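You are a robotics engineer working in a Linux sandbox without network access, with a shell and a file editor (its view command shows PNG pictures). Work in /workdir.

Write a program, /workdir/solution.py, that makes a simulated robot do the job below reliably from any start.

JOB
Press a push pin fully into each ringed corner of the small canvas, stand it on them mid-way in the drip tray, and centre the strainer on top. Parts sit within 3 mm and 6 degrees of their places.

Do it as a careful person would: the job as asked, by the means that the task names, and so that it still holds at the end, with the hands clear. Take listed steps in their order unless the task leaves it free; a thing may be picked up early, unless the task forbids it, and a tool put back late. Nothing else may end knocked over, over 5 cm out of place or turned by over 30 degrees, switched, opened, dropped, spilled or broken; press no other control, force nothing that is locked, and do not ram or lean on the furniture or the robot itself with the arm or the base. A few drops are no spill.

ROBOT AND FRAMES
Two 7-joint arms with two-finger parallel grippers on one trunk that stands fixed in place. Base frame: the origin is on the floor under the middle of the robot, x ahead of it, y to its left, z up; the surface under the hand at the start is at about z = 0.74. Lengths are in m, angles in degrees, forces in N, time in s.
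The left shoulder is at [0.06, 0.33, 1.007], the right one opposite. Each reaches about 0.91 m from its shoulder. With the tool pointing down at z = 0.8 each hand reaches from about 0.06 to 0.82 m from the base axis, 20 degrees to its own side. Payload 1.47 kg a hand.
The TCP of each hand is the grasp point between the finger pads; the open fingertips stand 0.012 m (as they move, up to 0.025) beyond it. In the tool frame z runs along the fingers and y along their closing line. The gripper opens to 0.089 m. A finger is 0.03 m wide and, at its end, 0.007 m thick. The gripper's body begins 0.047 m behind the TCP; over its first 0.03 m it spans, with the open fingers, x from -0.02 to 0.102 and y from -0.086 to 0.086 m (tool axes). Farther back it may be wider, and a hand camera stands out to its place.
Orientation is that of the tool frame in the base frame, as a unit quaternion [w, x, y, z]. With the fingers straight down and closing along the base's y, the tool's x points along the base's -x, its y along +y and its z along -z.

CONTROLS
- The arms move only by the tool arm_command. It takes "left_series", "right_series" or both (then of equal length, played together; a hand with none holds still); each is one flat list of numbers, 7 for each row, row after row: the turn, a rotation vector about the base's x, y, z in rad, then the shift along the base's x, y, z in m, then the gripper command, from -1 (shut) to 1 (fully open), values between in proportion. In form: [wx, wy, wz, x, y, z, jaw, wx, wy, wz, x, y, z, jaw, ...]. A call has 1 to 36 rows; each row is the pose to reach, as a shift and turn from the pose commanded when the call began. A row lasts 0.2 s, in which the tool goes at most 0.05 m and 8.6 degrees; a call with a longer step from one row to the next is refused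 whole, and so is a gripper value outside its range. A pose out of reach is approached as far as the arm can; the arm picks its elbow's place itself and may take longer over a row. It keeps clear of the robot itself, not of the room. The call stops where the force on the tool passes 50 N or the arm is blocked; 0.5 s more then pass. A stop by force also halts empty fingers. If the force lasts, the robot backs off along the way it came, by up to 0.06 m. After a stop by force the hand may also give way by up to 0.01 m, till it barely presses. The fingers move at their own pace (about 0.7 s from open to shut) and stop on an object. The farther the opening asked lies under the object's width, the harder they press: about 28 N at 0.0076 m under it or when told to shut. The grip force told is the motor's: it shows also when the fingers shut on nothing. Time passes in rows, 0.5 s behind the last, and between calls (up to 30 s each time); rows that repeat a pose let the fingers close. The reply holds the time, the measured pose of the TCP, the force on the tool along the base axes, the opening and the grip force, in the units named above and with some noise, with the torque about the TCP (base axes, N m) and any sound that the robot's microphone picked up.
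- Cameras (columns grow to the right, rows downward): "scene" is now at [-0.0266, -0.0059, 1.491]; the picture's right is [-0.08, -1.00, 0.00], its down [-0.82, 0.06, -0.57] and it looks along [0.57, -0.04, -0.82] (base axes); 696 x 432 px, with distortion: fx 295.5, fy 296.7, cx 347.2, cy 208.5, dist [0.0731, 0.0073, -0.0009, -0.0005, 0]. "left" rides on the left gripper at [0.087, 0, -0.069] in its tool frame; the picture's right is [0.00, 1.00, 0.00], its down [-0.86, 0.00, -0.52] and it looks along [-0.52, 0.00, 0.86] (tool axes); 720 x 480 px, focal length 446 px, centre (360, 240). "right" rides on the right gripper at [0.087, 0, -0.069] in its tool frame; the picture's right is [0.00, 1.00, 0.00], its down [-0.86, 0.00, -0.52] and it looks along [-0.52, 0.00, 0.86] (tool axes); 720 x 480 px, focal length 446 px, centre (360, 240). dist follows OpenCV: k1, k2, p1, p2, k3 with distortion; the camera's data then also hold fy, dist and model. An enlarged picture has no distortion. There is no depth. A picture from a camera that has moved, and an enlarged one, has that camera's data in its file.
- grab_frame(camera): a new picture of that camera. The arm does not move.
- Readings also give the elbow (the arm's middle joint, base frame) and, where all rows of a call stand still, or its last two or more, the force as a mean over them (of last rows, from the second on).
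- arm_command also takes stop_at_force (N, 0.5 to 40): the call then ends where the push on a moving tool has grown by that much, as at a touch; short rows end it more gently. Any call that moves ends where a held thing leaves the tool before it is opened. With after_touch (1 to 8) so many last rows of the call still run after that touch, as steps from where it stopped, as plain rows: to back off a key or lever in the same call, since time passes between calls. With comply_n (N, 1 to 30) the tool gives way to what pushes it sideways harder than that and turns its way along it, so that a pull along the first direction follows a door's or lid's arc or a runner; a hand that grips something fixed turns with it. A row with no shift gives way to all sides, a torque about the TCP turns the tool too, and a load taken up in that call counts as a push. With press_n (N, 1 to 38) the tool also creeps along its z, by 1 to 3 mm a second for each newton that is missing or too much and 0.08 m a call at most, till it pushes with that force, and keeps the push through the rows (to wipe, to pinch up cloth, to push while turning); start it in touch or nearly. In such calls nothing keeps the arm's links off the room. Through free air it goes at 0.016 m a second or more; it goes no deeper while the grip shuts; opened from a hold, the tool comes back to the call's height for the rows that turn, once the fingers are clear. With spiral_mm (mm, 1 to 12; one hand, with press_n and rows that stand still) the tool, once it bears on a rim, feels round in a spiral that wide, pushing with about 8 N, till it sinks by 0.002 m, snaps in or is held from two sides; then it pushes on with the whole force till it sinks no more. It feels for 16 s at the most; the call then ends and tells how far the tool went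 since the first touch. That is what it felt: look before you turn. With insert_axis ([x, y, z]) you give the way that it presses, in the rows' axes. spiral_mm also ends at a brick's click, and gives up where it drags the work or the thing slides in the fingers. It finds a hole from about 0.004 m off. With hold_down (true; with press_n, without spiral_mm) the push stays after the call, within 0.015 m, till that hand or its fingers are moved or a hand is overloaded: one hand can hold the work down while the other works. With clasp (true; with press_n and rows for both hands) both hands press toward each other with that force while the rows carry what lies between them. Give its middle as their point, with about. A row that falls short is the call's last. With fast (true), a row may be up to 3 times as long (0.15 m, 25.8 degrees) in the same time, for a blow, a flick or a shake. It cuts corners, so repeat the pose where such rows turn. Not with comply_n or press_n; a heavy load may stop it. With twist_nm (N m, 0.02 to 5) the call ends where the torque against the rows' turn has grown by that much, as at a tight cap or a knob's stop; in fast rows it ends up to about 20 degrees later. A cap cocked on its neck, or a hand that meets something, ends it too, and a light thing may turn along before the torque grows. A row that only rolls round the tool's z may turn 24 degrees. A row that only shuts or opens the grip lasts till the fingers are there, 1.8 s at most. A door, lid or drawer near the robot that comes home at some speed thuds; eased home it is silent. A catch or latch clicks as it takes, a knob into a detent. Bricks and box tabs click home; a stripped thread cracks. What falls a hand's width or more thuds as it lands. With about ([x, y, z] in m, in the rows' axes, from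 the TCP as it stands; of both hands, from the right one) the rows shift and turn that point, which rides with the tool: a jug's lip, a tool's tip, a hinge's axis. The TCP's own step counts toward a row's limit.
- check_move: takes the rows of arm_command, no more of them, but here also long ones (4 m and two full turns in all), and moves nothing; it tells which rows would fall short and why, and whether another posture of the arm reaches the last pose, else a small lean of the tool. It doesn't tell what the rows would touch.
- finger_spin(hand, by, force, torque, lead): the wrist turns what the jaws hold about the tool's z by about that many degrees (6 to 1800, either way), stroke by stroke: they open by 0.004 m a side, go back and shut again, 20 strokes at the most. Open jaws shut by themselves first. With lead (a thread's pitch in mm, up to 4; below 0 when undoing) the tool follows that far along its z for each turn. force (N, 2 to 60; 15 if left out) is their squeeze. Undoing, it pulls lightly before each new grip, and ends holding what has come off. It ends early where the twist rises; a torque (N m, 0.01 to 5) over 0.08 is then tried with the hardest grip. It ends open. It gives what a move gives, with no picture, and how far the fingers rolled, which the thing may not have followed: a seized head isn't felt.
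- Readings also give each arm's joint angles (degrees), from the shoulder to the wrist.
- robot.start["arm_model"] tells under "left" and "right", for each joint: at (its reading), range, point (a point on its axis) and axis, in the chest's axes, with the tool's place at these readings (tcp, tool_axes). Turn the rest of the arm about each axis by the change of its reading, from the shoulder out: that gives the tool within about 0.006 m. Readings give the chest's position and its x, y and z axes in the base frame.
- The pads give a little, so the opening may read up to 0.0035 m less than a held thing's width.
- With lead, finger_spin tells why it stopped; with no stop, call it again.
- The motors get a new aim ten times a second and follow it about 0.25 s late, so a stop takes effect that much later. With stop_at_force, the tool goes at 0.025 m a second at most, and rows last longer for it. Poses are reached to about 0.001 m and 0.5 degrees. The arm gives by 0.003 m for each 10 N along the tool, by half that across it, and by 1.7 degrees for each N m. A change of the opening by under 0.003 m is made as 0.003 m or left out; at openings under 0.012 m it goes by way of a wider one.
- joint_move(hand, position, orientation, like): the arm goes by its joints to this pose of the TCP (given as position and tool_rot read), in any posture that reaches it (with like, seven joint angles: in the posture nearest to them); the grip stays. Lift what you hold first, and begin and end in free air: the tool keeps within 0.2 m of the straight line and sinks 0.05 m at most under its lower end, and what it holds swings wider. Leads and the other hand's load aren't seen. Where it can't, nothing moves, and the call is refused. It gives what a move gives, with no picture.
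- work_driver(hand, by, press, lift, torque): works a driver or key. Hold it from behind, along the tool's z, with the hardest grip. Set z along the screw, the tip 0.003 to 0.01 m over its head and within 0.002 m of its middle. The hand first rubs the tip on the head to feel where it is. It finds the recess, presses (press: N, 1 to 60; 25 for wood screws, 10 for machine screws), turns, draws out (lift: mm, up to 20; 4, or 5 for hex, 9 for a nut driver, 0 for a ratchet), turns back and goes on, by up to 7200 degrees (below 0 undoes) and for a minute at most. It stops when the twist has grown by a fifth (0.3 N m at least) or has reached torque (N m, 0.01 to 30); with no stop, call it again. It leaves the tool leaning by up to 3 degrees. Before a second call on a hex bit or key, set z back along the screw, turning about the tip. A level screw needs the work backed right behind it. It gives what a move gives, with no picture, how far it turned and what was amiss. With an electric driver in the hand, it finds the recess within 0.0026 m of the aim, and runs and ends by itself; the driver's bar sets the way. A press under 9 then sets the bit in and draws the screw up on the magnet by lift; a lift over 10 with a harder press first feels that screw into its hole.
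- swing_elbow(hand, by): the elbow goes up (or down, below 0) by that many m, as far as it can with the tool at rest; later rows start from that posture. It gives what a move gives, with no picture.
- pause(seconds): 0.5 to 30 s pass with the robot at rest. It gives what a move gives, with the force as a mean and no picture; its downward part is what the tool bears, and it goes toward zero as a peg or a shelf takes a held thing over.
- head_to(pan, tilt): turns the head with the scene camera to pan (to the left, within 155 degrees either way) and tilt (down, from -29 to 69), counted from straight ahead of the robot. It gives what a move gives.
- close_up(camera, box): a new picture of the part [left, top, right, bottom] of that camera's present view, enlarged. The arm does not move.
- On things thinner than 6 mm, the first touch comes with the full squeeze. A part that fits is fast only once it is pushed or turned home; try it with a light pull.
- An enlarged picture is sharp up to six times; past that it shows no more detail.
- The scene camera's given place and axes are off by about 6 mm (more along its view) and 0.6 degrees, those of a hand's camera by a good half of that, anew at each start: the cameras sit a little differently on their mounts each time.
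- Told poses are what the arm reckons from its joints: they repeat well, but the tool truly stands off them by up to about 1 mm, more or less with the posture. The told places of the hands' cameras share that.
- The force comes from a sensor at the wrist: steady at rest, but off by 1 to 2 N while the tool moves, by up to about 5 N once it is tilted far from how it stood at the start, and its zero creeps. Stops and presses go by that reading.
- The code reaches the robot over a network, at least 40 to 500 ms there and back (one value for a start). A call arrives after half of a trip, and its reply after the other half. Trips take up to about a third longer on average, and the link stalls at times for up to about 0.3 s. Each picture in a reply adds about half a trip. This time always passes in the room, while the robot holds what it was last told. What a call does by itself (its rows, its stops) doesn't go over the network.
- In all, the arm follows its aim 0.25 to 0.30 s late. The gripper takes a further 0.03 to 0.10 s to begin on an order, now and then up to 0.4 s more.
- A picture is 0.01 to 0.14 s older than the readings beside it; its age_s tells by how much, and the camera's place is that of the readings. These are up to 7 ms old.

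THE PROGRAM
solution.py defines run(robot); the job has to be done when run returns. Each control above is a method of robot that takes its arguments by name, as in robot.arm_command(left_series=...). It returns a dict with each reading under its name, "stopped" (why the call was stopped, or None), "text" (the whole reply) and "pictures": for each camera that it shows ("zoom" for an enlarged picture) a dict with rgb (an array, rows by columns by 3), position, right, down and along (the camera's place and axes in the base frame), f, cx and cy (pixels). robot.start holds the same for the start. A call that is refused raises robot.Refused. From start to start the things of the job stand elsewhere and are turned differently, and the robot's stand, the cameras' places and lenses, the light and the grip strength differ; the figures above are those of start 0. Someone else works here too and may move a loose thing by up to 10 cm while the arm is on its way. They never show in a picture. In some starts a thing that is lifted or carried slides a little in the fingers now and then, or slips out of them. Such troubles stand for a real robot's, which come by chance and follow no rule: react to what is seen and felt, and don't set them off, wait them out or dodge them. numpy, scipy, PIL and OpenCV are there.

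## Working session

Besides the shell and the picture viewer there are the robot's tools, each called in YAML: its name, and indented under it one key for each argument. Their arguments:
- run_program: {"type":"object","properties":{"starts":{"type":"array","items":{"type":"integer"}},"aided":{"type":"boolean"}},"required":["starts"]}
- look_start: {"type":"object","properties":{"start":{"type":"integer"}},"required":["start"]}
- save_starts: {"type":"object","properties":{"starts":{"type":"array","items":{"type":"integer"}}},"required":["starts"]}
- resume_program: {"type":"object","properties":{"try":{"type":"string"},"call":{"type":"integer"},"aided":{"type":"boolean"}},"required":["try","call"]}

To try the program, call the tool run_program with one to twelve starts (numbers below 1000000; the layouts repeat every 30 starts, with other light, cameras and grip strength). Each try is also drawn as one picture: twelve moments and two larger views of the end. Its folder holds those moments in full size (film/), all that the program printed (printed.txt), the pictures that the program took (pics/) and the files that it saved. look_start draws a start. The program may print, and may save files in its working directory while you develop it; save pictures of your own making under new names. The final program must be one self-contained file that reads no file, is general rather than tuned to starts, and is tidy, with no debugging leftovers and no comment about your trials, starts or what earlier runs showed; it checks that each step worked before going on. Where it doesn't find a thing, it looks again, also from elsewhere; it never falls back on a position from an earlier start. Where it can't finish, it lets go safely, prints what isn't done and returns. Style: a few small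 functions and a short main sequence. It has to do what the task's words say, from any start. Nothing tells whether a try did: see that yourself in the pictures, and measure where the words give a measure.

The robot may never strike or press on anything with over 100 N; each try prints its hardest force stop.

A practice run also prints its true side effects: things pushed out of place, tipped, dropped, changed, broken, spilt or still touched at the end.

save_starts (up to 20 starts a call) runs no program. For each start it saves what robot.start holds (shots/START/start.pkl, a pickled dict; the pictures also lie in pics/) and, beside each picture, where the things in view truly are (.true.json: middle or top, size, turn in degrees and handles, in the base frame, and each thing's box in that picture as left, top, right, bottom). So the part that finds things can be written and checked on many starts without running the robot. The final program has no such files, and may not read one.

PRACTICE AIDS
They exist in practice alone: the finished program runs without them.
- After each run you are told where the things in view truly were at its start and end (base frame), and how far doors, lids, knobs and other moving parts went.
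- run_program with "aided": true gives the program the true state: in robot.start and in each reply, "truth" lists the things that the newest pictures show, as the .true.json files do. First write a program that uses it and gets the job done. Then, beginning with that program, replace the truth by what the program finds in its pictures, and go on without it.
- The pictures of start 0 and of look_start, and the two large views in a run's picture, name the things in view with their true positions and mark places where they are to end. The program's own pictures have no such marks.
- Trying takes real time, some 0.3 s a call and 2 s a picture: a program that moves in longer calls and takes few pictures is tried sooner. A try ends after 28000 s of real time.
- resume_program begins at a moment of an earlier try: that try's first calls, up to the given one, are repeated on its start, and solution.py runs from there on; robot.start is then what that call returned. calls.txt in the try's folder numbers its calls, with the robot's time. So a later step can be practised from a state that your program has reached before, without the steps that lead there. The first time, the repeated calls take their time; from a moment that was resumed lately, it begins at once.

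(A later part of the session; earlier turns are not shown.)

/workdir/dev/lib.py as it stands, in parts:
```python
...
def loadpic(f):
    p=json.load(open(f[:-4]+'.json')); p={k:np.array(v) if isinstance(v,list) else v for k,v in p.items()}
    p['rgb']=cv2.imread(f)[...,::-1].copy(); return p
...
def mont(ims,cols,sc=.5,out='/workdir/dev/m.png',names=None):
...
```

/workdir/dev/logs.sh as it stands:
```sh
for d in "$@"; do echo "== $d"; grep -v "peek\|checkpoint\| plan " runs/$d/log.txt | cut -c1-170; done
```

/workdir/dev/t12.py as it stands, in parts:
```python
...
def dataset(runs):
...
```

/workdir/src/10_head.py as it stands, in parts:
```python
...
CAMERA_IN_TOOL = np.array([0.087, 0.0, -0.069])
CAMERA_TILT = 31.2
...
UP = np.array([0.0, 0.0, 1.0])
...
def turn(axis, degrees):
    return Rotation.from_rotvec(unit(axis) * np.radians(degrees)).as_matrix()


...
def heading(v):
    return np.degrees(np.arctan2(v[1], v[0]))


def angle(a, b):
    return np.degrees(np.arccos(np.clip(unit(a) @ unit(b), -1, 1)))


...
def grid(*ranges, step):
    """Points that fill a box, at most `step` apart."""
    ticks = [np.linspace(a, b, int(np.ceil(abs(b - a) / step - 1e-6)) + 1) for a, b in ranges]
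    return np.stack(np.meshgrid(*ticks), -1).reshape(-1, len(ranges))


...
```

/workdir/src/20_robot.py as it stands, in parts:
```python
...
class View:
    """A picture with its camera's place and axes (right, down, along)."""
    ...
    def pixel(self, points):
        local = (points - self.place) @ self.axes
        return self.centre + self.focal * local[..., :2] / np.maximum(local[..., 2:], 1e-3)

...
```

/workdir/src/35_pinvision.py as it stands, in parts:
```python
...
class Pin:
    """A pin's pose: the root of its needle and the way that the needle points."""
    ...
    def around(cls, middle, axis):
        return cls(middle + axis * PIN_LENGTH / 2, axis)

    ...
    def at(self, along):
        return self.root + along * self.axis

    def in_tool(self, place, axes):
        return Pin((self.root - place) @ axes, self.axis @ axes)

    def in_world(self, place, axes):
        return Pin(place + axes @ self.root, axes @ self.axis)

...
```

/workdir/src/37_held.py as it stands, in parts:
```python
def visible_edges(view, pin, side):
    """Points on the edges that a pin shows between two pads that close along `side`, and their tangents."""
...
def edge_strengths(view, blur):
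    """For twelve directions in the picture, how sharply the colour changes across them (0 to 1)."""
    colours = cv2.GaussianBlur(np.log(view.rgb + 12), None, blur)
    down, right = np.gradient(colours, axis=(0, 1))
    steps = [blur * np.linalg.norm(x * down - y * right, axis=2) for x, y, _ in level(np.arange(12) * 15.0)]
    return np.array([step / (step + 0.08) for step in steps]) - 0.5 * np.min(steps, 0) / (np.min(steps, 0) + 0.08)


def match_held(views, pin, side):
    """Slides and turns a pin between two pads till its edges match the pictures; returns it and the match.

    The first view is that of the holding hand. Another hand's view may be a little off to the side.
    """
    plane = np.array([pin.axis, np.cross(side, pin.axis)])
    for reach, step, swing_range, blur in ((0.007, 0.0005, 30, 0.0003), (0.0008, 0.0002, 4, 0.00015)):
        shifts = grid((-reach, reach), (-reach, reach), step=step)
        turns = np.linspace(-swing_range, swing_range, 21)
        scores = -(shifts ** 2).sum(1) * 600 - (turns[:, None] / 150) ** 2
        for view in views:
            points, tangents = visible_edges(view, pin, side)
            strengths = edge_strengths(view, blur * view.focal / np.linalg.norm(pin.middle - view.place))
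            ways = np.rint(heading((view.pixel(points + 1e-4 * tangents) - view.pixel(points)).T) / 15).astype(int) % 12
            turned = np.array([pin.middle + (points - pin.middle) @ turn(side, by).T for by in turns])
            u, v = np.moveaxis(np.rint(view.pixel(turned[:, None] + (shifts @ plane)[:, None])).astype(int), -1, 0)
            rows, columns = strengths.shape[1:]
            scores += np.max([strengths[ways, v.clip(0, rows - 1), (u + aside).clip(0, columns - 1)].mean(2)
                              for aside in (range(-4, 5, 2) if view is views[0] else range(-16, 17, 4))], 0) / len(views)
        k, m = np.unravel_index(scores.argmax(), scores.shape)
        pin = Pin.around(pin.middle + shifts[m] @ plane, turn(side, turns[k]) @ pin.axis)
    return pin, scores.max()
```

View /workdir/runs/021_start2/film.png

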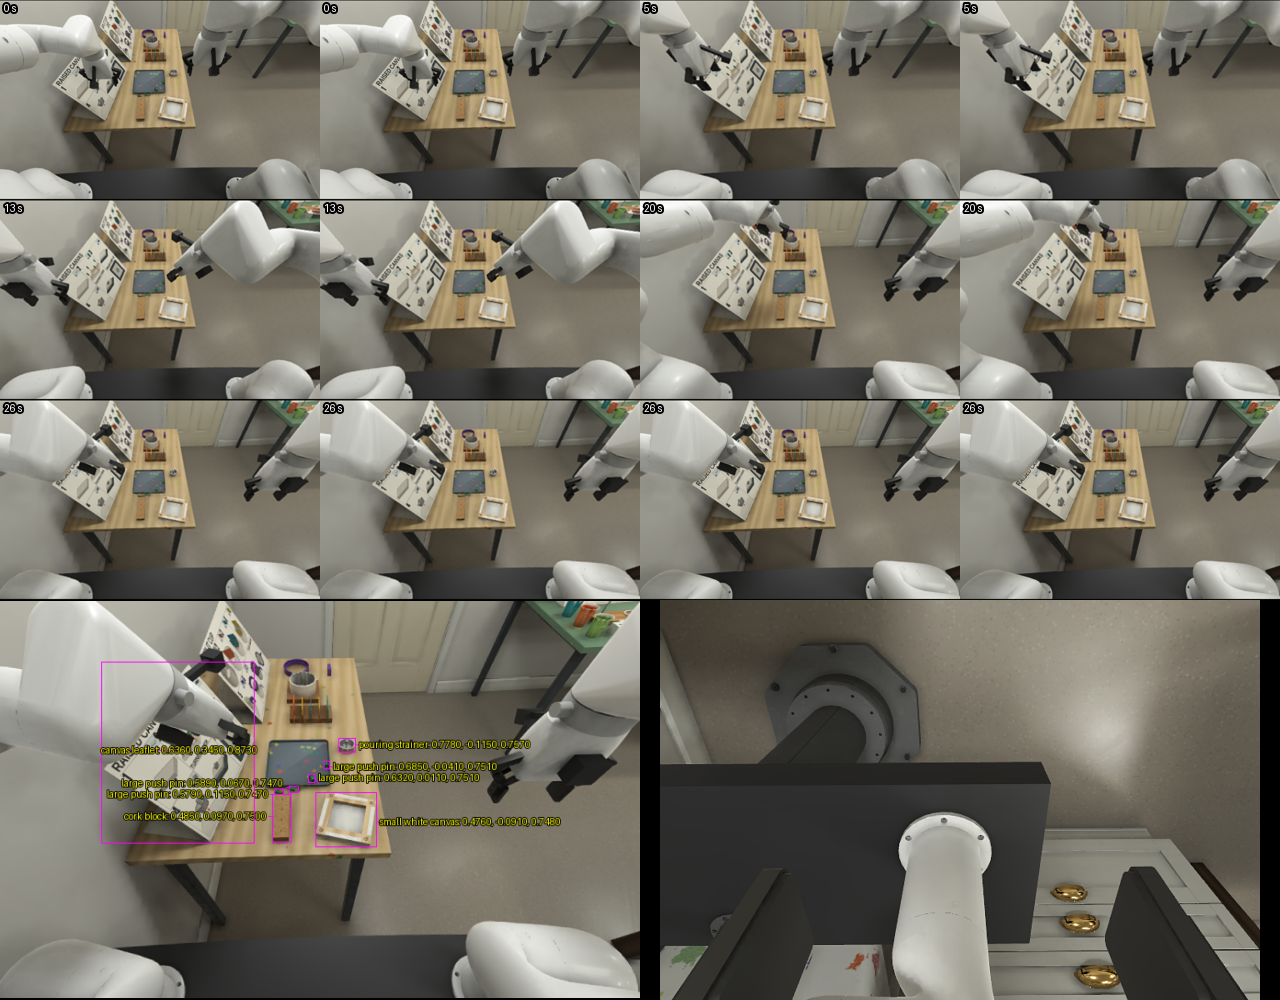

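```bash
cd /workdir; grep -h "REFUSED" runs/02*/log.txt runs/01*/log.txt | cut -c1-330; echo; grep -h "TROUBLE\|heard" runs/021*/log.txt | cut -c1-150; echo; sh dev/logs.sh 021_start7 | cut -c1-150 | head -40; nproc
```

```text
[178 281s r347] REFUSED joint_move it found no way there; nothing moved right [ 16.  49.   6.  71.  22.  58. -42.] [23. 58.  0. 60. 52. 55. 84.]
[179 281s r347] REFUSED joint_move it found no way there; nothing moved right [ 16.  49.   6.  71.  22.  58. -42.] [23. 40.  0. 60. 52. 55. 84.]
[180 281s r348] REFUSED joint_move it found no way there; nothing moved right [ 16.  49.   6.  71.  22.  58. -42.] [   7.   22.   14.   83.  -10.   60. -168.]
[181 281s r348] REFUSED joint_move it found no way there; nothing moved right [ 16.  49.   6.  71.  22.  58. -42.] [   7.   22.   14.   83.  -10.   60. -168.]
[182 281s r349] REFUSED joint_move it found no way there; nothing moved right [ 16.  49.   6.  71.  22.  58. -42.] [   7.   22.   14.   83.  -10.   60. -168.]
[51 97s] REFUSED joint_move it found no way there; nothing moved
[51 97s] REFUSED joint_move it found no way there; nothing moved
[52 99s] REFUSED joint_move it found no way there; nothing moved
[53 101s] REFUSED joint_move it found no way there; nothing moved
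[230 365s] REFUSED joint_move it found no way there; nothing moved
[230 365s] REFUSED joint_move it found no way there; nothing moved
[231 366s] REFUSED joint_move it found no way there; nothing moved
[232 367s] REFUSED joint_move it found no way there; nothing moved
[294 458s] REFUSED joint_move it found no way there; nothing moved
[294 458s] REFUSED joint_move it found no way there; nothing moved
[295 460s] REFUSED joint_move it found no way there; nothing moved
[296 462s] REFUSED joint_move it found no way there; nothing moved
[1009 1507s] REFUSED joint_move it found no way there; nothing moved
[1009 1507s] REFUSED joint_move it found no way there; nothing moved
[1010 1509s] REFUSED joint_move it found no way there; nothing moved
[1011 1510s] REFUSED joint_move it found no way there; nothing moved
[1145 1706s] REFUSED joint_move it found no way there; nothing moved
[1145 1706s] REFUSED joint_move it found no way there; nothing moved
[1146 1708s] REFUSED joint_move it found no way there; nothing moved
[1147 1710s] REFUSED joint_move it found no way there; nothing moved

[116 188s r238] TROUBLE no pin is where one was seen
[113 180s r235] TROUBLE no pin is where one was seen
[15 26s r27] TROUBLE the left hand did not get to its place (stopped in row 1 (left hand): the arm was blocked (forearm on something outside); the com
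[111 173s r215] TROUBLE no pin is where one was seen
[266 390s r492] TROUBLE no pin is where one was seen
[45 93s r109] TROUBLE the left hand did not get to its place (stopped in row 2 (left hand): the arm was blocked; the commanded pose is now the measure
[14 26s r25] TROUBLE the left hand did not get to its place (stopped in row 2 (left hand): the arm was blocked (forearm on something outside); the com
[49 110s r132] TROUBLE no pin is where one was seen
[109 183s r221] TROUBLE no pin is where one was seen
[333 456s r631] TROUBLE the right hand doesn't hold the strainer
[183 281s r349] TROUBLE the right hand finds no free way
[354 525s r652] TROUBLE a pin did not go fully in
[14 24s r22] TROUBLE the left hand did not get to its place (stopped in row 2 (left hand): the arm was blocked; the commanded pose is now the measured

== 021_start7
[44 83s r110] loose [[0.666, 0.07, 0.75], [0.664, 0.141, 0.75], [0.67, -0.138, 0.75], [0.562, 0.036, 0.75]]
[48 96s r121] grasp left collar 15.8 Pin([676.7  72.7 751.5],[0.95 0.31 0.03]) 0
[62 115s r146] held left Pin([-7.2  0.  17.4],[ 1.    0.   -0.01]) 0.48 err [-0.4  1.1 -0.9] dtilt 0.4
[73 132s r169] held right Pin([ 0.   0.  34.4],[-0.01  0.    1.  ]) 0.6 err [0.1 0.  0.2] dtilt -0.7
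[96 160s r204] snapped True [-0.5 -0.2  0.3]
[99 165s r209] top [ 0.2205 -0.2539 -0.6   ]
[105 174s r221] grasp left collar 15.8 Pin([654.6 137.1 751.5],[-0.95 -0.31  0.03]) 0
[123 203s r257] held left Pin([-8.5 -0.  17.7],[ 1.    0.   -0.01]) 0.54 err [-1.3  0.4 -1.1] dtilt 0.1
[133 219s r279] held right Pin([-0.2  0.  33.3],[-0.01 -0.    1.  ]) 0.6 err [0.8 0.5 0.4] dtilt -0.5
[154 245s r312] snapped True [-0.2 -0.1  0.1]
[157 250s r316] top [ 1.1511  0.8005 -0.1   ]
[163 257s r325] grasp right collar 15.8 Pin([ 661.2 -140.5  747.5],[-0.98 -0.19  0.03]) 0
[178 281s r347] REFUSED joint_move it found no way there; nothing moved right [ 16.  49.   6.  71.  22.  58. -42.] [23. 58.  0. 60. 52. 55. 84.]
[179 281s r347] REFUSED joint_move it found no way there; nothing moved right [ 16.  49.   6.  71.  22.  58. -42.] [23. 40.  0. 60. 52. 55. 84.]
[180 281s r348] REFUSED joint_move it found no way there; nothing moved right [ 16.  49.   6.  71.  22.  58. -42.] [   7.   22.   14.   83.  -10.   60
[181 281s r348] REFUSED joint_move it found no way there; nothing moved right [ 16.  49.   6.  71.  22.  58. -42.] [   7.   22.   14.   83.  -10.   60
[182 281s r349] REFUSED joint_move it found no way there; nothing moved right [ 16.  49.   6.  71.  22.  58. -42.] [   7.   22.   14.   83.  -10.   60
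[183 281s r349] TROUBLE the right hand finds no free way
[200 308s r382] loose [[0.64, 0.049, 0.75], [0.563, 0.036, 0.75]]
[205 321s r395] grasp right collar 15.8 Pin([650.5  54.  751.5],[0.84 0.55 0.03]) 0
[225 349s r427] held right Pin([-8.8 -0.  18. ],[ 1. -0.  0.]) 0.54 err [0.2 0.4 0.4] dtilt -0.3
[238 368s r452] held left Pin([-0.3  0.  34.6],[-0.02 -0.    1.  ]) 0.54 err [-0.7  0.4  0. ] dtilt -0.7
[261 395s r491] snapped True [ 0.   0.3 -0.1]
[264 400s r496] top [ 0.0935 -0.6678 -1.6   ]
[271 410s r508] grasp right body 8.6 Pin([565.2  24.  747.5],[-0.66 -0.75  0.03]) 1
[291 437s r538] grasp right collar 15.8 Pin([654.3  50.6 751.5],[-0.38 -0.92  0.03]) 0
[309 464s r573] held right Pin([-8.5 -0.  18.3],[ 1.   -0.   -0.02]) 0.5 err [1.5 0.4 0.4] dtilt -0.0
[319 481s r594] held left Pin([-1.8 -0.  36.4],[-0.02  0.    1.  ]) 0.38 err [-1.5  0.4 -1.3] dtilt -0.9
[319 481s r594] held left Pin([-3.8 -0.  38.8],[-0.01  0.    1.  ]) 0.38 err [-3.   1.7 -3.7] dtilt -1.3
[350 519s r648] snapped False [-0.1  0.5 -0.2]
[353 524s r651] top [-0.0484  0.516  -2.8   ]
[354 525s r652] TROUBLE a pin did not go fully in
[365 540s r676] loose [[0.501, -0.037, 0.75]]
[370 556s r692] grasp right collar 15.8 Pin([496.2 -28.9 749.5],[-0.56  0.83  0.03]) 0
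[387 582s r724] held right Pin([ 9.5  0.  19.4],[-1.    0.   -0.01]) 0.56 err [ 0.1  0.5 -0.7] dtilt 0.7
[397 599s r746] held left Pin([-0.2 -0.  33.2],[0. 0. 1.]) 0.66 err [-0.2 -0.1  0.2] dtilt -0.6
[422 630s r786] snapped True [0.1 0.2 0.2]
[425 635s r791] top [ 0.6043 -0.1603 -1.7   ]
[431 644s r800] canvas Spot([481.3 -23.8],1.8) Spot([481.2 -24.8],1.9)
2
```

```bash
cd /workdir; grep -h snapped runs/021*/log.txt | awk '{print $5}' | sort | uniq -c; sed -n 318,352p runs/021_start7/calls.txt | cut -c1-220; cat dev/f1.py dev/f2.py; cat runs/021_start7/printed.txt | head -20
```

```text
      2 False
     31 True
318 488.3 s arm_command
319 489.5 s arm_command
320 490.6 s arm_command
321 491.8 s arm_command
322 493.0 s arm_command
323 494.1 s arm_command
324 495.3 s arm_command
325 496.5 s arm_command
326 497.7 s arm_command
327 498.9 s arm_command
328 500.0 s arm_command
329 501.4 s arm_command
330 502.6 s arm_command
331 503.7 s arm_command
332 504.9 s arm_command
333 506.1 s arm_command
334 507.2 s arm_command
335 508.4 s arm_command
336 509.6 s arm_command
337 510.8 s arm_command
338 511.7 s arm_command
339 512.7 s arm_command
340 513.7 s arm_command
341 514.7 s arm_command
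342 515.7 s arm_command
343 516.6 s arm_command
344 518.0 s arm_command
345 519.0 s arm_command
346 520.0 s arm_command
347 521.3 s arm_command
348 523.5 s arm_command
349 524.8 s arm_command
350 527.5 s joint_move
351 529.3 s joint_move
352 530.9 s arm_command
def run(robot):
    w = restore(robot, '/workdir/runs/015_start9/pins.pkl')
    s = _pk.load(open('/workdir/shots/9/start.pkl', 'rb'))
    robot.start['pictures'] = {**s['pictures'], **robot.start['pictures']}
    turn_canvas_over(w)
    checkpoint(w, 'stood')
    w.view_from_above('right', w.room.front.place, 0.3)
    w.view_from_above('right', w.room.front.place, 0.36, first=30)
def run(robot):
    w = restore(robot, '/workdir/runs/018_start9/stood.pkl')
    s = _pk.load(open('/workdir/shots/9/start.pkl', 'rb'))
    robot.start['pictures'] = {**s['pictures'], **robot.start['pictures']}
    centre_canvas(w)
    checkpoint(w, 'centred')
    st = w.room.strainer.place
    w.take_over('right')
    w.view_from_above('right', st, 0.22, zoom=3)
    w.view('right', st, 0.2, [(0, 0), (0, 10), (0, 20)], zoom=3)
    w.view('right', st, 0.2, [(0, 90), (30, 90), (60, 90), (90, 80), (60, 70)], zoom=3)
Trying again: the right hand finds no free way.
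Trying again: a pin did not go fully in.
```

```bash
cd /workdir; grep -B2 -A2 "snapped False" runs/021*/log.txt | cut -c1-200; grep -h " top " runs/021*/log.txt | sed 's/.*top//' | tr '\n' ' '; grep -h "held" runs/021*/log.txt | grep -v "\[ *-\?1\. " | cut -c1-140 | sed 's/.*held//'
```

```text
runs/021_start3/log.txt-[80 175s r209] held right Pin([-6.7  0.  16.7],[1. 0. 0.]) 0.52 err [-0.2  0.7  0.3] dtilt -0.8
runs/021_start3/log.txt-[93 196s r237] held left Pin([-1. -0. 38.],[ 0.01 -0.    1.  ]) 0.6 err [ 0.  -0.2 -1.2] dtilt -1.3
runs/021_start3/log.txt:[116 230s r282] snapped False [ 0.2 -0.1  0.2]
runs/021_start3/log.txt-[119 235s r287] top [ 0.6746 -0.7927  0.1   ]
runs/021_start3/log.txt-[124 244s r299] grasp left collar 15.8 Pin([371.8 215.8 747.5],[-0.85  0.53  0.03]) 0
--
runs/021_start7/log.txt-[319 481s r594] held left Pin([-1.8 -0.  36.4],[-0.02  0.    1.  ]) 0.38 err [-1.5  0.4 -1.3] dtilt -0.9
runs/021_start7/log.txt-[319 481s r594] held left Pin([-3.8 -0.  38.8],[-0.01  0.    1.  ]) 0.38 err [-3.   1.7 -3.7] dtilt -1.3
runs/021_start7/log.txt:[350 519s r648] snapped False [-0.1  0.5 -0.2]
runs/021_start7/log.txt-[353 524s r651] top [-0.0484  0.516  -2.8   ]
runs/021_start7/log.txt-[354 525s r652] TROUBLE a pin did not go fully in
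 [ 0.2491 -0.1479 -0.8   ]  [ 0.3047  0.5848 -0.4   ]  [ 0.4317 -0.5242 -0.2   ]  [-0.0239 -0.3153 -0.1   ]  [-0.5089  0.4607 -1.    ]  [-0.0432 -0.2105 -1.3   ]  [ 0.1563 -0.8207 -0.4   ]  [ 0.6187  0.232  -0.1   ]  [ 0.273  -0.6982 -0.2   ]  [ 0.3985 -0.1266  0.2   ]  [-0.2441  0.6626 -0.2   ]  [ 0.2944 -0.0962 -0.1   ]  [ 0.6746 -0.7927  0.1   ]  [-0.1268  0.3801 -0.4   ]  [ 1.4585 -0.4841  0.2   ]  [0.6573 0.4825 0.    ]  [ 0.5155 -0.0256 -0.6   ]  [ 0.3917 -0.7183 -0.7   ]  [ 0.0596 -0.0157 -0.3   ]  [-0.2186 -0.6773 -0.5   ]  [-0.235  -0.4252 -0.8   ]  [ 0.1392  0.3711 -0.1   ]  [ 0.3968 -0.4841 -0.9   ]  [ 0.1964  0.218  -0.3   ]  [-0.476  -0.1801 -0.4   ]  [-0.0621 -0.8077 -0.3   ]  [ 0.4358  0.7194 -0.4   ]  [ 0.6731 -0.2333 -0.2   ]  [ 0.2205 -0.2539 -0.6   ]  [ 1.1511  0.8005 -0.1   ]  [ 0.0935 -0.6678 -1.6   ]  [-0.0484  0.516  -2.8   ]  [ 0.6043 -0.1603 -1.7   ]  right Pin([-2.2 -0.  38.7],[ 0.01 -0.    1.  ]) 0.63 err [-0.7 -0.6 -0.3] dtilt -1.3
 right Pin([-1.2 -0.  36.4],[0. 0. 1.]) 0.48 err [-0.4 -0.9 -0.7] dtilt -1.0
 right Pin([ 9.7 -0.  21.2],[-0.98 -0.   -0.18]) 0.44 err [0.1 0.9 0.1] dtilt -0.7
 right Pin([-1.4  0.  34. ],[ 0.02 -0.    1.  ]) 0.65 err [-0.4 -0.9 -0.1] dtilt 0.9
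 right Pin([ 0.1  0.  36.2],[0.01 0.   1.  ]) 0.66 err [-0.4 -0.8 -1.1] dtilt -0.3
 left Pin([-0.9  0.  34.1],[-0.01  0.    1.  ]) 0.54 err [ 0.4  1.1 -0.4] dtilt -2.0
 left Pin([-0.   0.  34.1],[ 0. -0.  1.]) 0.64 err [0.1 0.4 0.4] dtilt -0.7
 left Pin([-1.5  0.  36.5],[-0.01 -0.    1.  ]) 0.58 err [ 0.3  0.3 -0.4] dtilt -0.3
 left Pin([ 0.1  0.  34.4],[0. 0. 1.]) 0.51 err [0.8 0.4 0.7] dtilt -2.7
 right Pin([ 1.8 -0.  35.9],[-0.01 -0.    1.  ]) 0.56 err [0.7 1.  1.8] dtilt -0.1
 right Pin([-0.2 -0.  35.3],[ 0.01 -0.    1.  ]) 0.61 err [-0.6 -0.8 -0.5] dtilt -0.6
 right Pin([ 0.5  0.  35.6],[-0.01  0.    1.  ]) 0.67 err [-0.5  1.   0.1] dtilt -0.5
 left Pin([ 0.2 -0.  35.5],[-0.01  0.    1.  ]) 0.5 err [-0.2 -1.2  0.6] dtilt -4.0
 right Pin([-0.3 -0.  35.7],[-0.04 -0.    1.  ]) 0.51 err [-0.2  0.3 -0.9] dtilt -0.9
 right Pin([-0.8  0.  37.6],[-0.01  0.    1.  ]) 0.65 err [-0.7  0.  -0.4] dtilt -0.4
 left Pin([-1.2  0.  38. ],[0. 0. 1.]) 0.56 err [ 0.2  0.6 -1. ] dtilt -0.8
 right Pin([ 0.4  0.  33.7],[0. 0. 1.]) 0.65 err [0.  0.6 1. ] dtilt 0.1
 left Pin([-1.4 -0.  35.8],[-0.01  0.    1.  ]) 0.62 err [-0.1  0.7  0.2] dtilt -0.6
 left Pin([-0.2 -0.  35.5],[-0.01 -0.    1.  ]) 0.64 err [ 0.4 -0.2 -0.5] dtilt -0.2
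 right Pin([ 0.8  0.  34.4],[-0.02 -0.    1.  ]) 0.61 err [0.5 0.6 0.4] dtilt -0.5
 left Pin([-0.7  0.  37.9],[ 0. -0.  1.]) 0.63 err [-0.  -0.4 -1.3] dtilt -1.4
 right Pin([-0.8  0.  34.2],[-0.02 -0.    1.  ]) 0.63 err [ 0.5  0.3 -0.3] dtilt -0.4
 right Pin([-1.8 -0.  35. ],[-0.02  0.    1.  ]) 0.5 err [-0.6 -2.6 -1.3] dtilt -2.0
 left Pin([-0.1 -0.  36. ],[-0.02  0.    1.  ]) 0.59 err [-0.2 -0.5  0.6] dtilt -0.1
 right Pin([-2.1 -0.  35.6],[-0.01 -0.    1.  ]) 0.57 err [-0.2 -1.   0.8] dtilt -1.5
 left Pin([ 0.7 -0.  36.8],[0. 0. 1.]) 0.57 err [ 0.8 -0.2 -0.1] dtilt -1.7
 right Pin([ 0.   0.  34.4],[-0.01  0.    1.  ]) 0.6 err [0.1 0.  0.2] dtilt -0.7
 right Pin([-0.2  0.  33.3],[-0.01 -0.    1.  ]) 0.6 err [0.8 0.5 0.4] dtilt -0.5
 left Pin([-0.3  0.  34.6],[-0.02 -0.    1.  ]) 0.54 err [-0.7  0.4  0. ] dtilt -0.7
 left Pin([-1.8 -0.  36.4],[-0.02  0.    1.  ]) 0.38 err [-1.5  0.4 -1.3] dtilt -0.9
 left Pin([-3.8 -0.  38.8],[-0.01  0.    1.  ]) 0.38 err [-3.   1.7 -3.7] dtilt -1.3
 left Pin([-0.2 -0.  33.2],[0. 0. 1.]) 0.66 err [-0.2 -0.1  0.2] dtilt -0.6
```

```bash
cd /workdir; cat > dev/t13.py <<'EOF'
exec(open('/workdir/dev/t12.py').read().split("if __name__")[0])
import sys,time
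def tool_of(p):
    t=np.radians(CAMERA_TILT)
    cam=np.column_stack([p['right'],p['down'],p['along']])
    al=np.array([-np.sin(t),0,np.cos(t)]); y=np.array([0,1.,0])
    return cam, np.column_stack([y,np.cross(al,y),al])
D=dataset(sorted(glob.glob('/workdir/runs/021*')))
p=loadpic(D[0][0]); print({k:v for k,v in p.items() if k!='rgb'})
print(json.load(open(sorted(glob.glob('/workdir/runs/021_start7/pics/*_right.json'))[0])))
EOF
python3 dev/t13.py; ls runs/021_start7/pics | head -20
```

```text
{'position': array([0.5002, 0.1712, 0.8929]), 'right': array([ 0.7469, -0.665 ,  0.004 ]), 'down': array([-0.5705, -0.6376,  0.5178]), 'along': array([-0.3418, -0.389 , -0.8555]), 'f': 1338.2, 'cx': 345.0, 'cy': -48.0, 'age_s': 0.031}
{'position': [0.3682, -0.241, 1.1266], 'right': [0.0004, 1.0, 0.0015], 'down': [0.8567, -0.0011, 0.5159], 'along': [0.5159, 0.0011, -0.8567], 'f': 446.1, 'cx': 360.0, 'cy': 240.0, 'age_s': 0.046}
000_left.json
000_left.png
000_right.json
000_right.png
000_scene.json
000_scene.png
008_right.json
008_right.png
011_right.json
011_right.png
017_left.json
017_left.png
019_left.json
019_left.png
022_left.json
022_left.png
024_left.json
024_left.png
027_left.json
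027_left.png
```

```bash
cd /workdir; cp src/37_held.py dev/37_old.py; python3 - <<'EOF'
s=open('/workdir/src/37_held.py').read()
i=s.index('def match_held')
s=s[:i]+'''def match_edges(views, pin, side, shifts, spin, turns, blur, asides):
    """Tries these shifts and these turns about `spin` on a pin; returns the pose that matches best, and how well.

    Each picture may be off to the side by one of its `asides`, in px.
    """
    scores = -(shifts ** 2).sum(1) * 600 - (turns[:, None] / 150) ** 2
    for view, offsets in zip(views, asides):
        points, tangents = visible_edges(view, pin, side)
        strengths = edge_strengths(view, blur * view.focal / np.linalg.norm(pin.middle - view.place))
        ways = np.rint(heading((view.pixel(points + 1e-4 * tangents) - view.pixel(points)).T) / 15).astype(int) % 12
        turned = np.array([pin.middle + (points - pin.middle) @ turn(spin, by).T for by in turns])
        u, v = np.moveaxis(np.rint(view.pixel(turned[:, None] + shifts[:, None])).astype(int), -1, 0)
        rows, columns = strengths.shape[1:]
        scores += np.max([strengths[ways, v.clip(0, rows - 1), (u + aside).clip(0, columns - 1)].mean(2)
                          for aside in offsets], 0) / len(views)
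    k, m = np.unravel_index(scores.argmax(), scores.shape)
    return Pin.around(pin.middle + shifts[m], turn(spin, turns[k]) @ pin.axis), scores.max()


def match_held(views, pin, side):
    """The pose of a pin between two pads that close along `side`, and its match; the holding hand's view comes first."""
    across, watched = np.cross(side, pin.axis), range(-16, 17, 4)
    plane = np.array([pin.axis, across])
    wide, fine = (grid((-reach, reach), (-reach, reach), step=step) for reach, step in ((0.007, 0.0005), (0.0008, 0.0002)))
    pin, match = match_edges(views, pin, side, wide @ plane, side, np.linspace(-30, 30, 21), 0.0003, [range(-8, 9, 4), watched])
    for blur in (0.00025, 0.00015):
        sideways = grid((-0.0012, 0.0012), step=0.0001) * side
        pin, _ = match_edges(views[:1], pin, side, sideways, across, np.linspace(-6, 6, 25), blur, [[0]])
        pin, match = match_edges(views, pin, side, fine @ plane, side, np.linspace(-4, 4, 17), blur, [[0], watched])
    return pin, match
'''
open('/workdir/src/37_held.py','w').write(s)
EOF
cat > dev/t13.py <<'EOF'
exec(open('/workdir/dev/t12.py').read().split("if __name__")[0])
import sys,time
def tool_of(p):
    t=np.radians(CAMERA_TILT)
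    cam=np.column_stack([p['right'],p['down'],p['along']])
    al=np.array([-np.sin(t),0,np.cos(t)]); y=np.array([0,1.,0])
    ax=Rotation.from_matrix(cam@np.column_stack([y,np.cross(al,y),al]).T).as_matrix()
    return p['position']-ax@CAMERA_IN_TOOL,ax
D=dataset(sorted(glob.glob('/workdir/runs/021*')))
ims=[];E=[];E0=[]
for f,h,corr,held,sc,err,dt in D:
    p=loadpic(f); v=View(p,corr); pl,ax=tool_of(p)
    old=held.in_world(pl,ax); truth=old.at(-.0055)-err; ttilt=angle(old.axis,-UP)-dt
    t=time.time()
    pin,m=match_held([v],Pin(np.array([0,0,.0355]),UP).in_world(pl,ax),ax[:,1])
    n=pin.in_tool(pl,ax); e=(pin.at(-.0055)-truth)@ax*1e3; E.append(e); E0.append(err@ax*1e3)
    print(h,(n.root*1e3).round(1),np.degrees(n.axis[:2]).round(1),f'{sc:.2f}->{m:.2f}','old',(err@ax*1e3).round(1),'new',e.round(1),f'tilt {angle(pin.axis,-UP):.1f} true {ttilt:.0f}',f'{time.time()-t:.1f}s')
    im=np.ascontiguousarray(np.clip(v.rgb*1.5,0,255).astype(np.uint8))
    for q in v.pixel(visible_edges(v,pin,ax[:,1])[0]): cv2.circle(im,tuple(int(round(x)) for x in q),1,(255,0,0),-1)
    c=v.pixel(pin.middle).astype(int); ims.append(im[c[1]-120:c[1]+120,c[0]-110:c[0]+110])
print(np.mean(E0,0),np.std(E0,0),np.mean(E,0),np.std(E,0))
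mont(ims,7,1)
EOF
python3 dev/t13.py
```

```text
right [-0.3 -0.7 38.3] [ 0.5 -2. ] 0.63->0.65 old [-0.9 -0.1  0.3] new [ 1.  -0.7 -0.1] tilt 1.8 true 2 1.8s
right [ 0.6 -0.7 35.2] [-0.  -1.5] 0.48->0.65 old [-1.   0.2  0.7] new [ 0.8 -0.3 -0.5] tilt 1.4 true 1 1.5s
left [-0.8  0.7 34.5] [-0.  2.] 0.59->0.63 old [ 1.  -0.4  1. ] new [1.5 0.1 0.6] tilt 1.9 true 2 1.8s
left [ 0.4  0.2 36.8] [-0. -0.] 0.63->0.63 old [ 1.9  0.8 -0.5] new [ 1.4  1.  -0.1] tilt 0.3 true 0 1.8s
right [-2.  -0.  35.1] [1.  0.5] 0.65->0.66 old [-0.9  0.3  0.1] new [-1.6  0.2  1.2] tilt 1.0 true 0 1.4s
right [-0.4 -0.1 37. ] [0.5 0.5] 0.66->0.66 old [-0.9  0.   1.1] new [-1.4 -0.1  1.9] tilt 1.0 true 1 1.3s
left [-0.5  0.6 34.7] [-0.5  2.5] 0.54->0.62 old [-0.7 -1.   0.4] new [-0.3 -0.6  1. ] tilt 2.9 true 3 1.3s
left [ 0.3 -0.6 34.9] [-0.  -1.5] 0.64->0.64 old [-0.2 -0.4 -0.4] new [ 0.1 -0.8  0.4] tilt 1.7 true 1 1.3s
left [-1.  -0.2 36.4] [-0.5 -0.5] 0.58->0.64 old [ 0.1 -0.4  0.4] new [ 0.6 -0.6  0.3] tilt 1.0 true 1 1.3s
left [ 0.5  0.8 34.7] [1.  3.5] 0.51->0.57 old [ 0.2 -0.9 -0.7] new [ 0.4 -0.4 -0.4] tilt 3.3 true 3 1.4s
right [ 1.   0.4 37.7] [-0.  1.] 0.56->0.63 old [ 1.2  0.  -1.8] new [ 0.4  0.3 -0. ] tilt 1.4 true 1 1.3s
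right [ 0.8 -0.2 35.5] [ 0.5 -1. ] 0.61->0.63 old [-1.   0.2  0.5] new [0.  0.1 0.7] tilt 0.9 true 1 1.3s
left [-0.7  0.2 38.3] [0.5 1. ] 0.60->0.60 old [0.1 0.2 1.2] new [0.4 0.2 1.5] tilt 1.5 true 2 1.4s
right [ 0.5  0.2 35. ] [-1.5  0.5] 0.67->0.67 old [ 0.6 -1.  -0.1] new [ 0.7 -0.8 -0.7] tilt 1.4 true 1 1.3s
left [ 0.1 -1.6 36.6] [ 1.5 -5. ] 0.50->0.61 old [ 0.9  0.8 -0.6] new [ 0.6 -0.3  0.5] tilt 5.5 true 5 1.2s
right [ 0.6 -0.6 34.4] [-3.  -2.5] 0.51->0.62 old [-0.  -0.4  0.9] new [ 0.9 -0.8 -0.4] tilt 3.6 true 3 1.3s
right [-0.4 -0.4 37.5] [-1.  -0.5] 0.65->0.66 old [-0.4 -0.5  0.4] new [ 0.  -0.9  0.3] tilt 1.3 true 1 1.3s
left [-0.   0.6 38. ] [0.  1.5] 0.56->0.59 old [-0.3 -0.5  1. ] new [ 0.9 -0.1  1. ] tilt 1.3 true 1 1.4s
right [ 0.6 -0.2 34.4] [0.  0.5] 0.65->0.66 old [ 0.3 -0.5 -1. ] new [ 0.5 -0.8 -0.3] tilt 0.4 true 0 1.4s
left [-0.5  0.4 35.9] [-0.5  1. ] 0.62->0.63 old [-0.5 -0.5 -0.2] new [ 0.4 -0.2 -0.1] tilt 0.7 true 1 1.3s
left [-0.2 -0.  35.6] [-0.5  0.5] 0.64->0.64 old [ 0.4 -0.1  0.5] new [ 0.4 -0.2  0.6] tilt 0.5 true 1 1.3s
right [ 0.2  0.  35. ] [-0.5 -0.5] 0.61->0.62 old [ 0.8 -0.1 -0.4] new [ 0.1 -0.   0.2] tilt 0.4 true 1 1.4s
left [-0.2 -0.6 37. ] [ 0.5 -1. ] 0.63->0.64 old [0.3 0.3 1.3] new [ 0.7 -0.2  0.4] tilt 1.7 true 2 1.3s
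right [-1.   0.2 34.3] [-1.  -0.5] 0.63->0.65 old [0.6 0.1 0.3] new [0.4 0.4 0.4] tilt 0.9 true 1 1.3s
right [-0.7 -0.6 35.1] [-1.  -2.5] 0.50->0.63 old [-2.3  1.4  1.3] new [-1.2  1.   1.4] tilt 3.1 true 3 1.2s
left [-1.2 -0.2 36.9] [-0.5 -1.5] 0.59->0.61 old [ 0.3  0.5 -0.6] new [-0.9  0.4  0.3] tilt 1.4 true 1 1.3s
right [-0.6 -0.7 36.6] [ 0. -3.] 0.57->0.63 old [-0.6  0.8 -0.8] new [0.8 0.4 0.2] tilt 2.9 true 2 1.3s
left [ 0.2 -0.3 37.5] [ 1.  -1.5] 0.57->0.61 old [ 0.8 -0.3  0.1] new [ 0.1 -0.4  0.8] tilt 2.0 true 2 1.4s
right [-0.1  0.3 35.8] [-0.  1.] 0.60->0.65 old [ 0.1  0.1 -0.2] new [-0.1  0.2  1.2] tilt 0.8 true 1 1.4s
right [-0.2  0.4 34. ] [-1.   1.5] 0.60->0.62 old [ 0.9  0.2 -0.4] new [1.  0.4 0.3] tilt 1.3 true 1 1.3s
left [-1.2  0.3 36.5] [0.5 2.5] 0.54->0.64 old [-0.8  0.3 -0. ] new [-1.8  0.4  1.9] tilt 2.2 true 2 1.4s
left [-0.4 -1.4 35.7] [ 0.5 -3. ] 0.38->0.62 old [-1.4  0.7  1.3] new [-0.2 -0.5  0.6] tilt 3.0 true 2 1.4s
left [-0.1 -0.9 33.4] [ 0.5 -1. ] 0.66->0.65 old [-0.1  0.2 -0.2] new [-0.  -0.6 -0. ] tilt 1.3 true 1 1.3s
[-0.0499 -0.0043  0.1485] [0.8485 0.5341 0.7459] [ 0.2077 -0.1196  0.4543] [0.7918 0.4949 0.6488]
```

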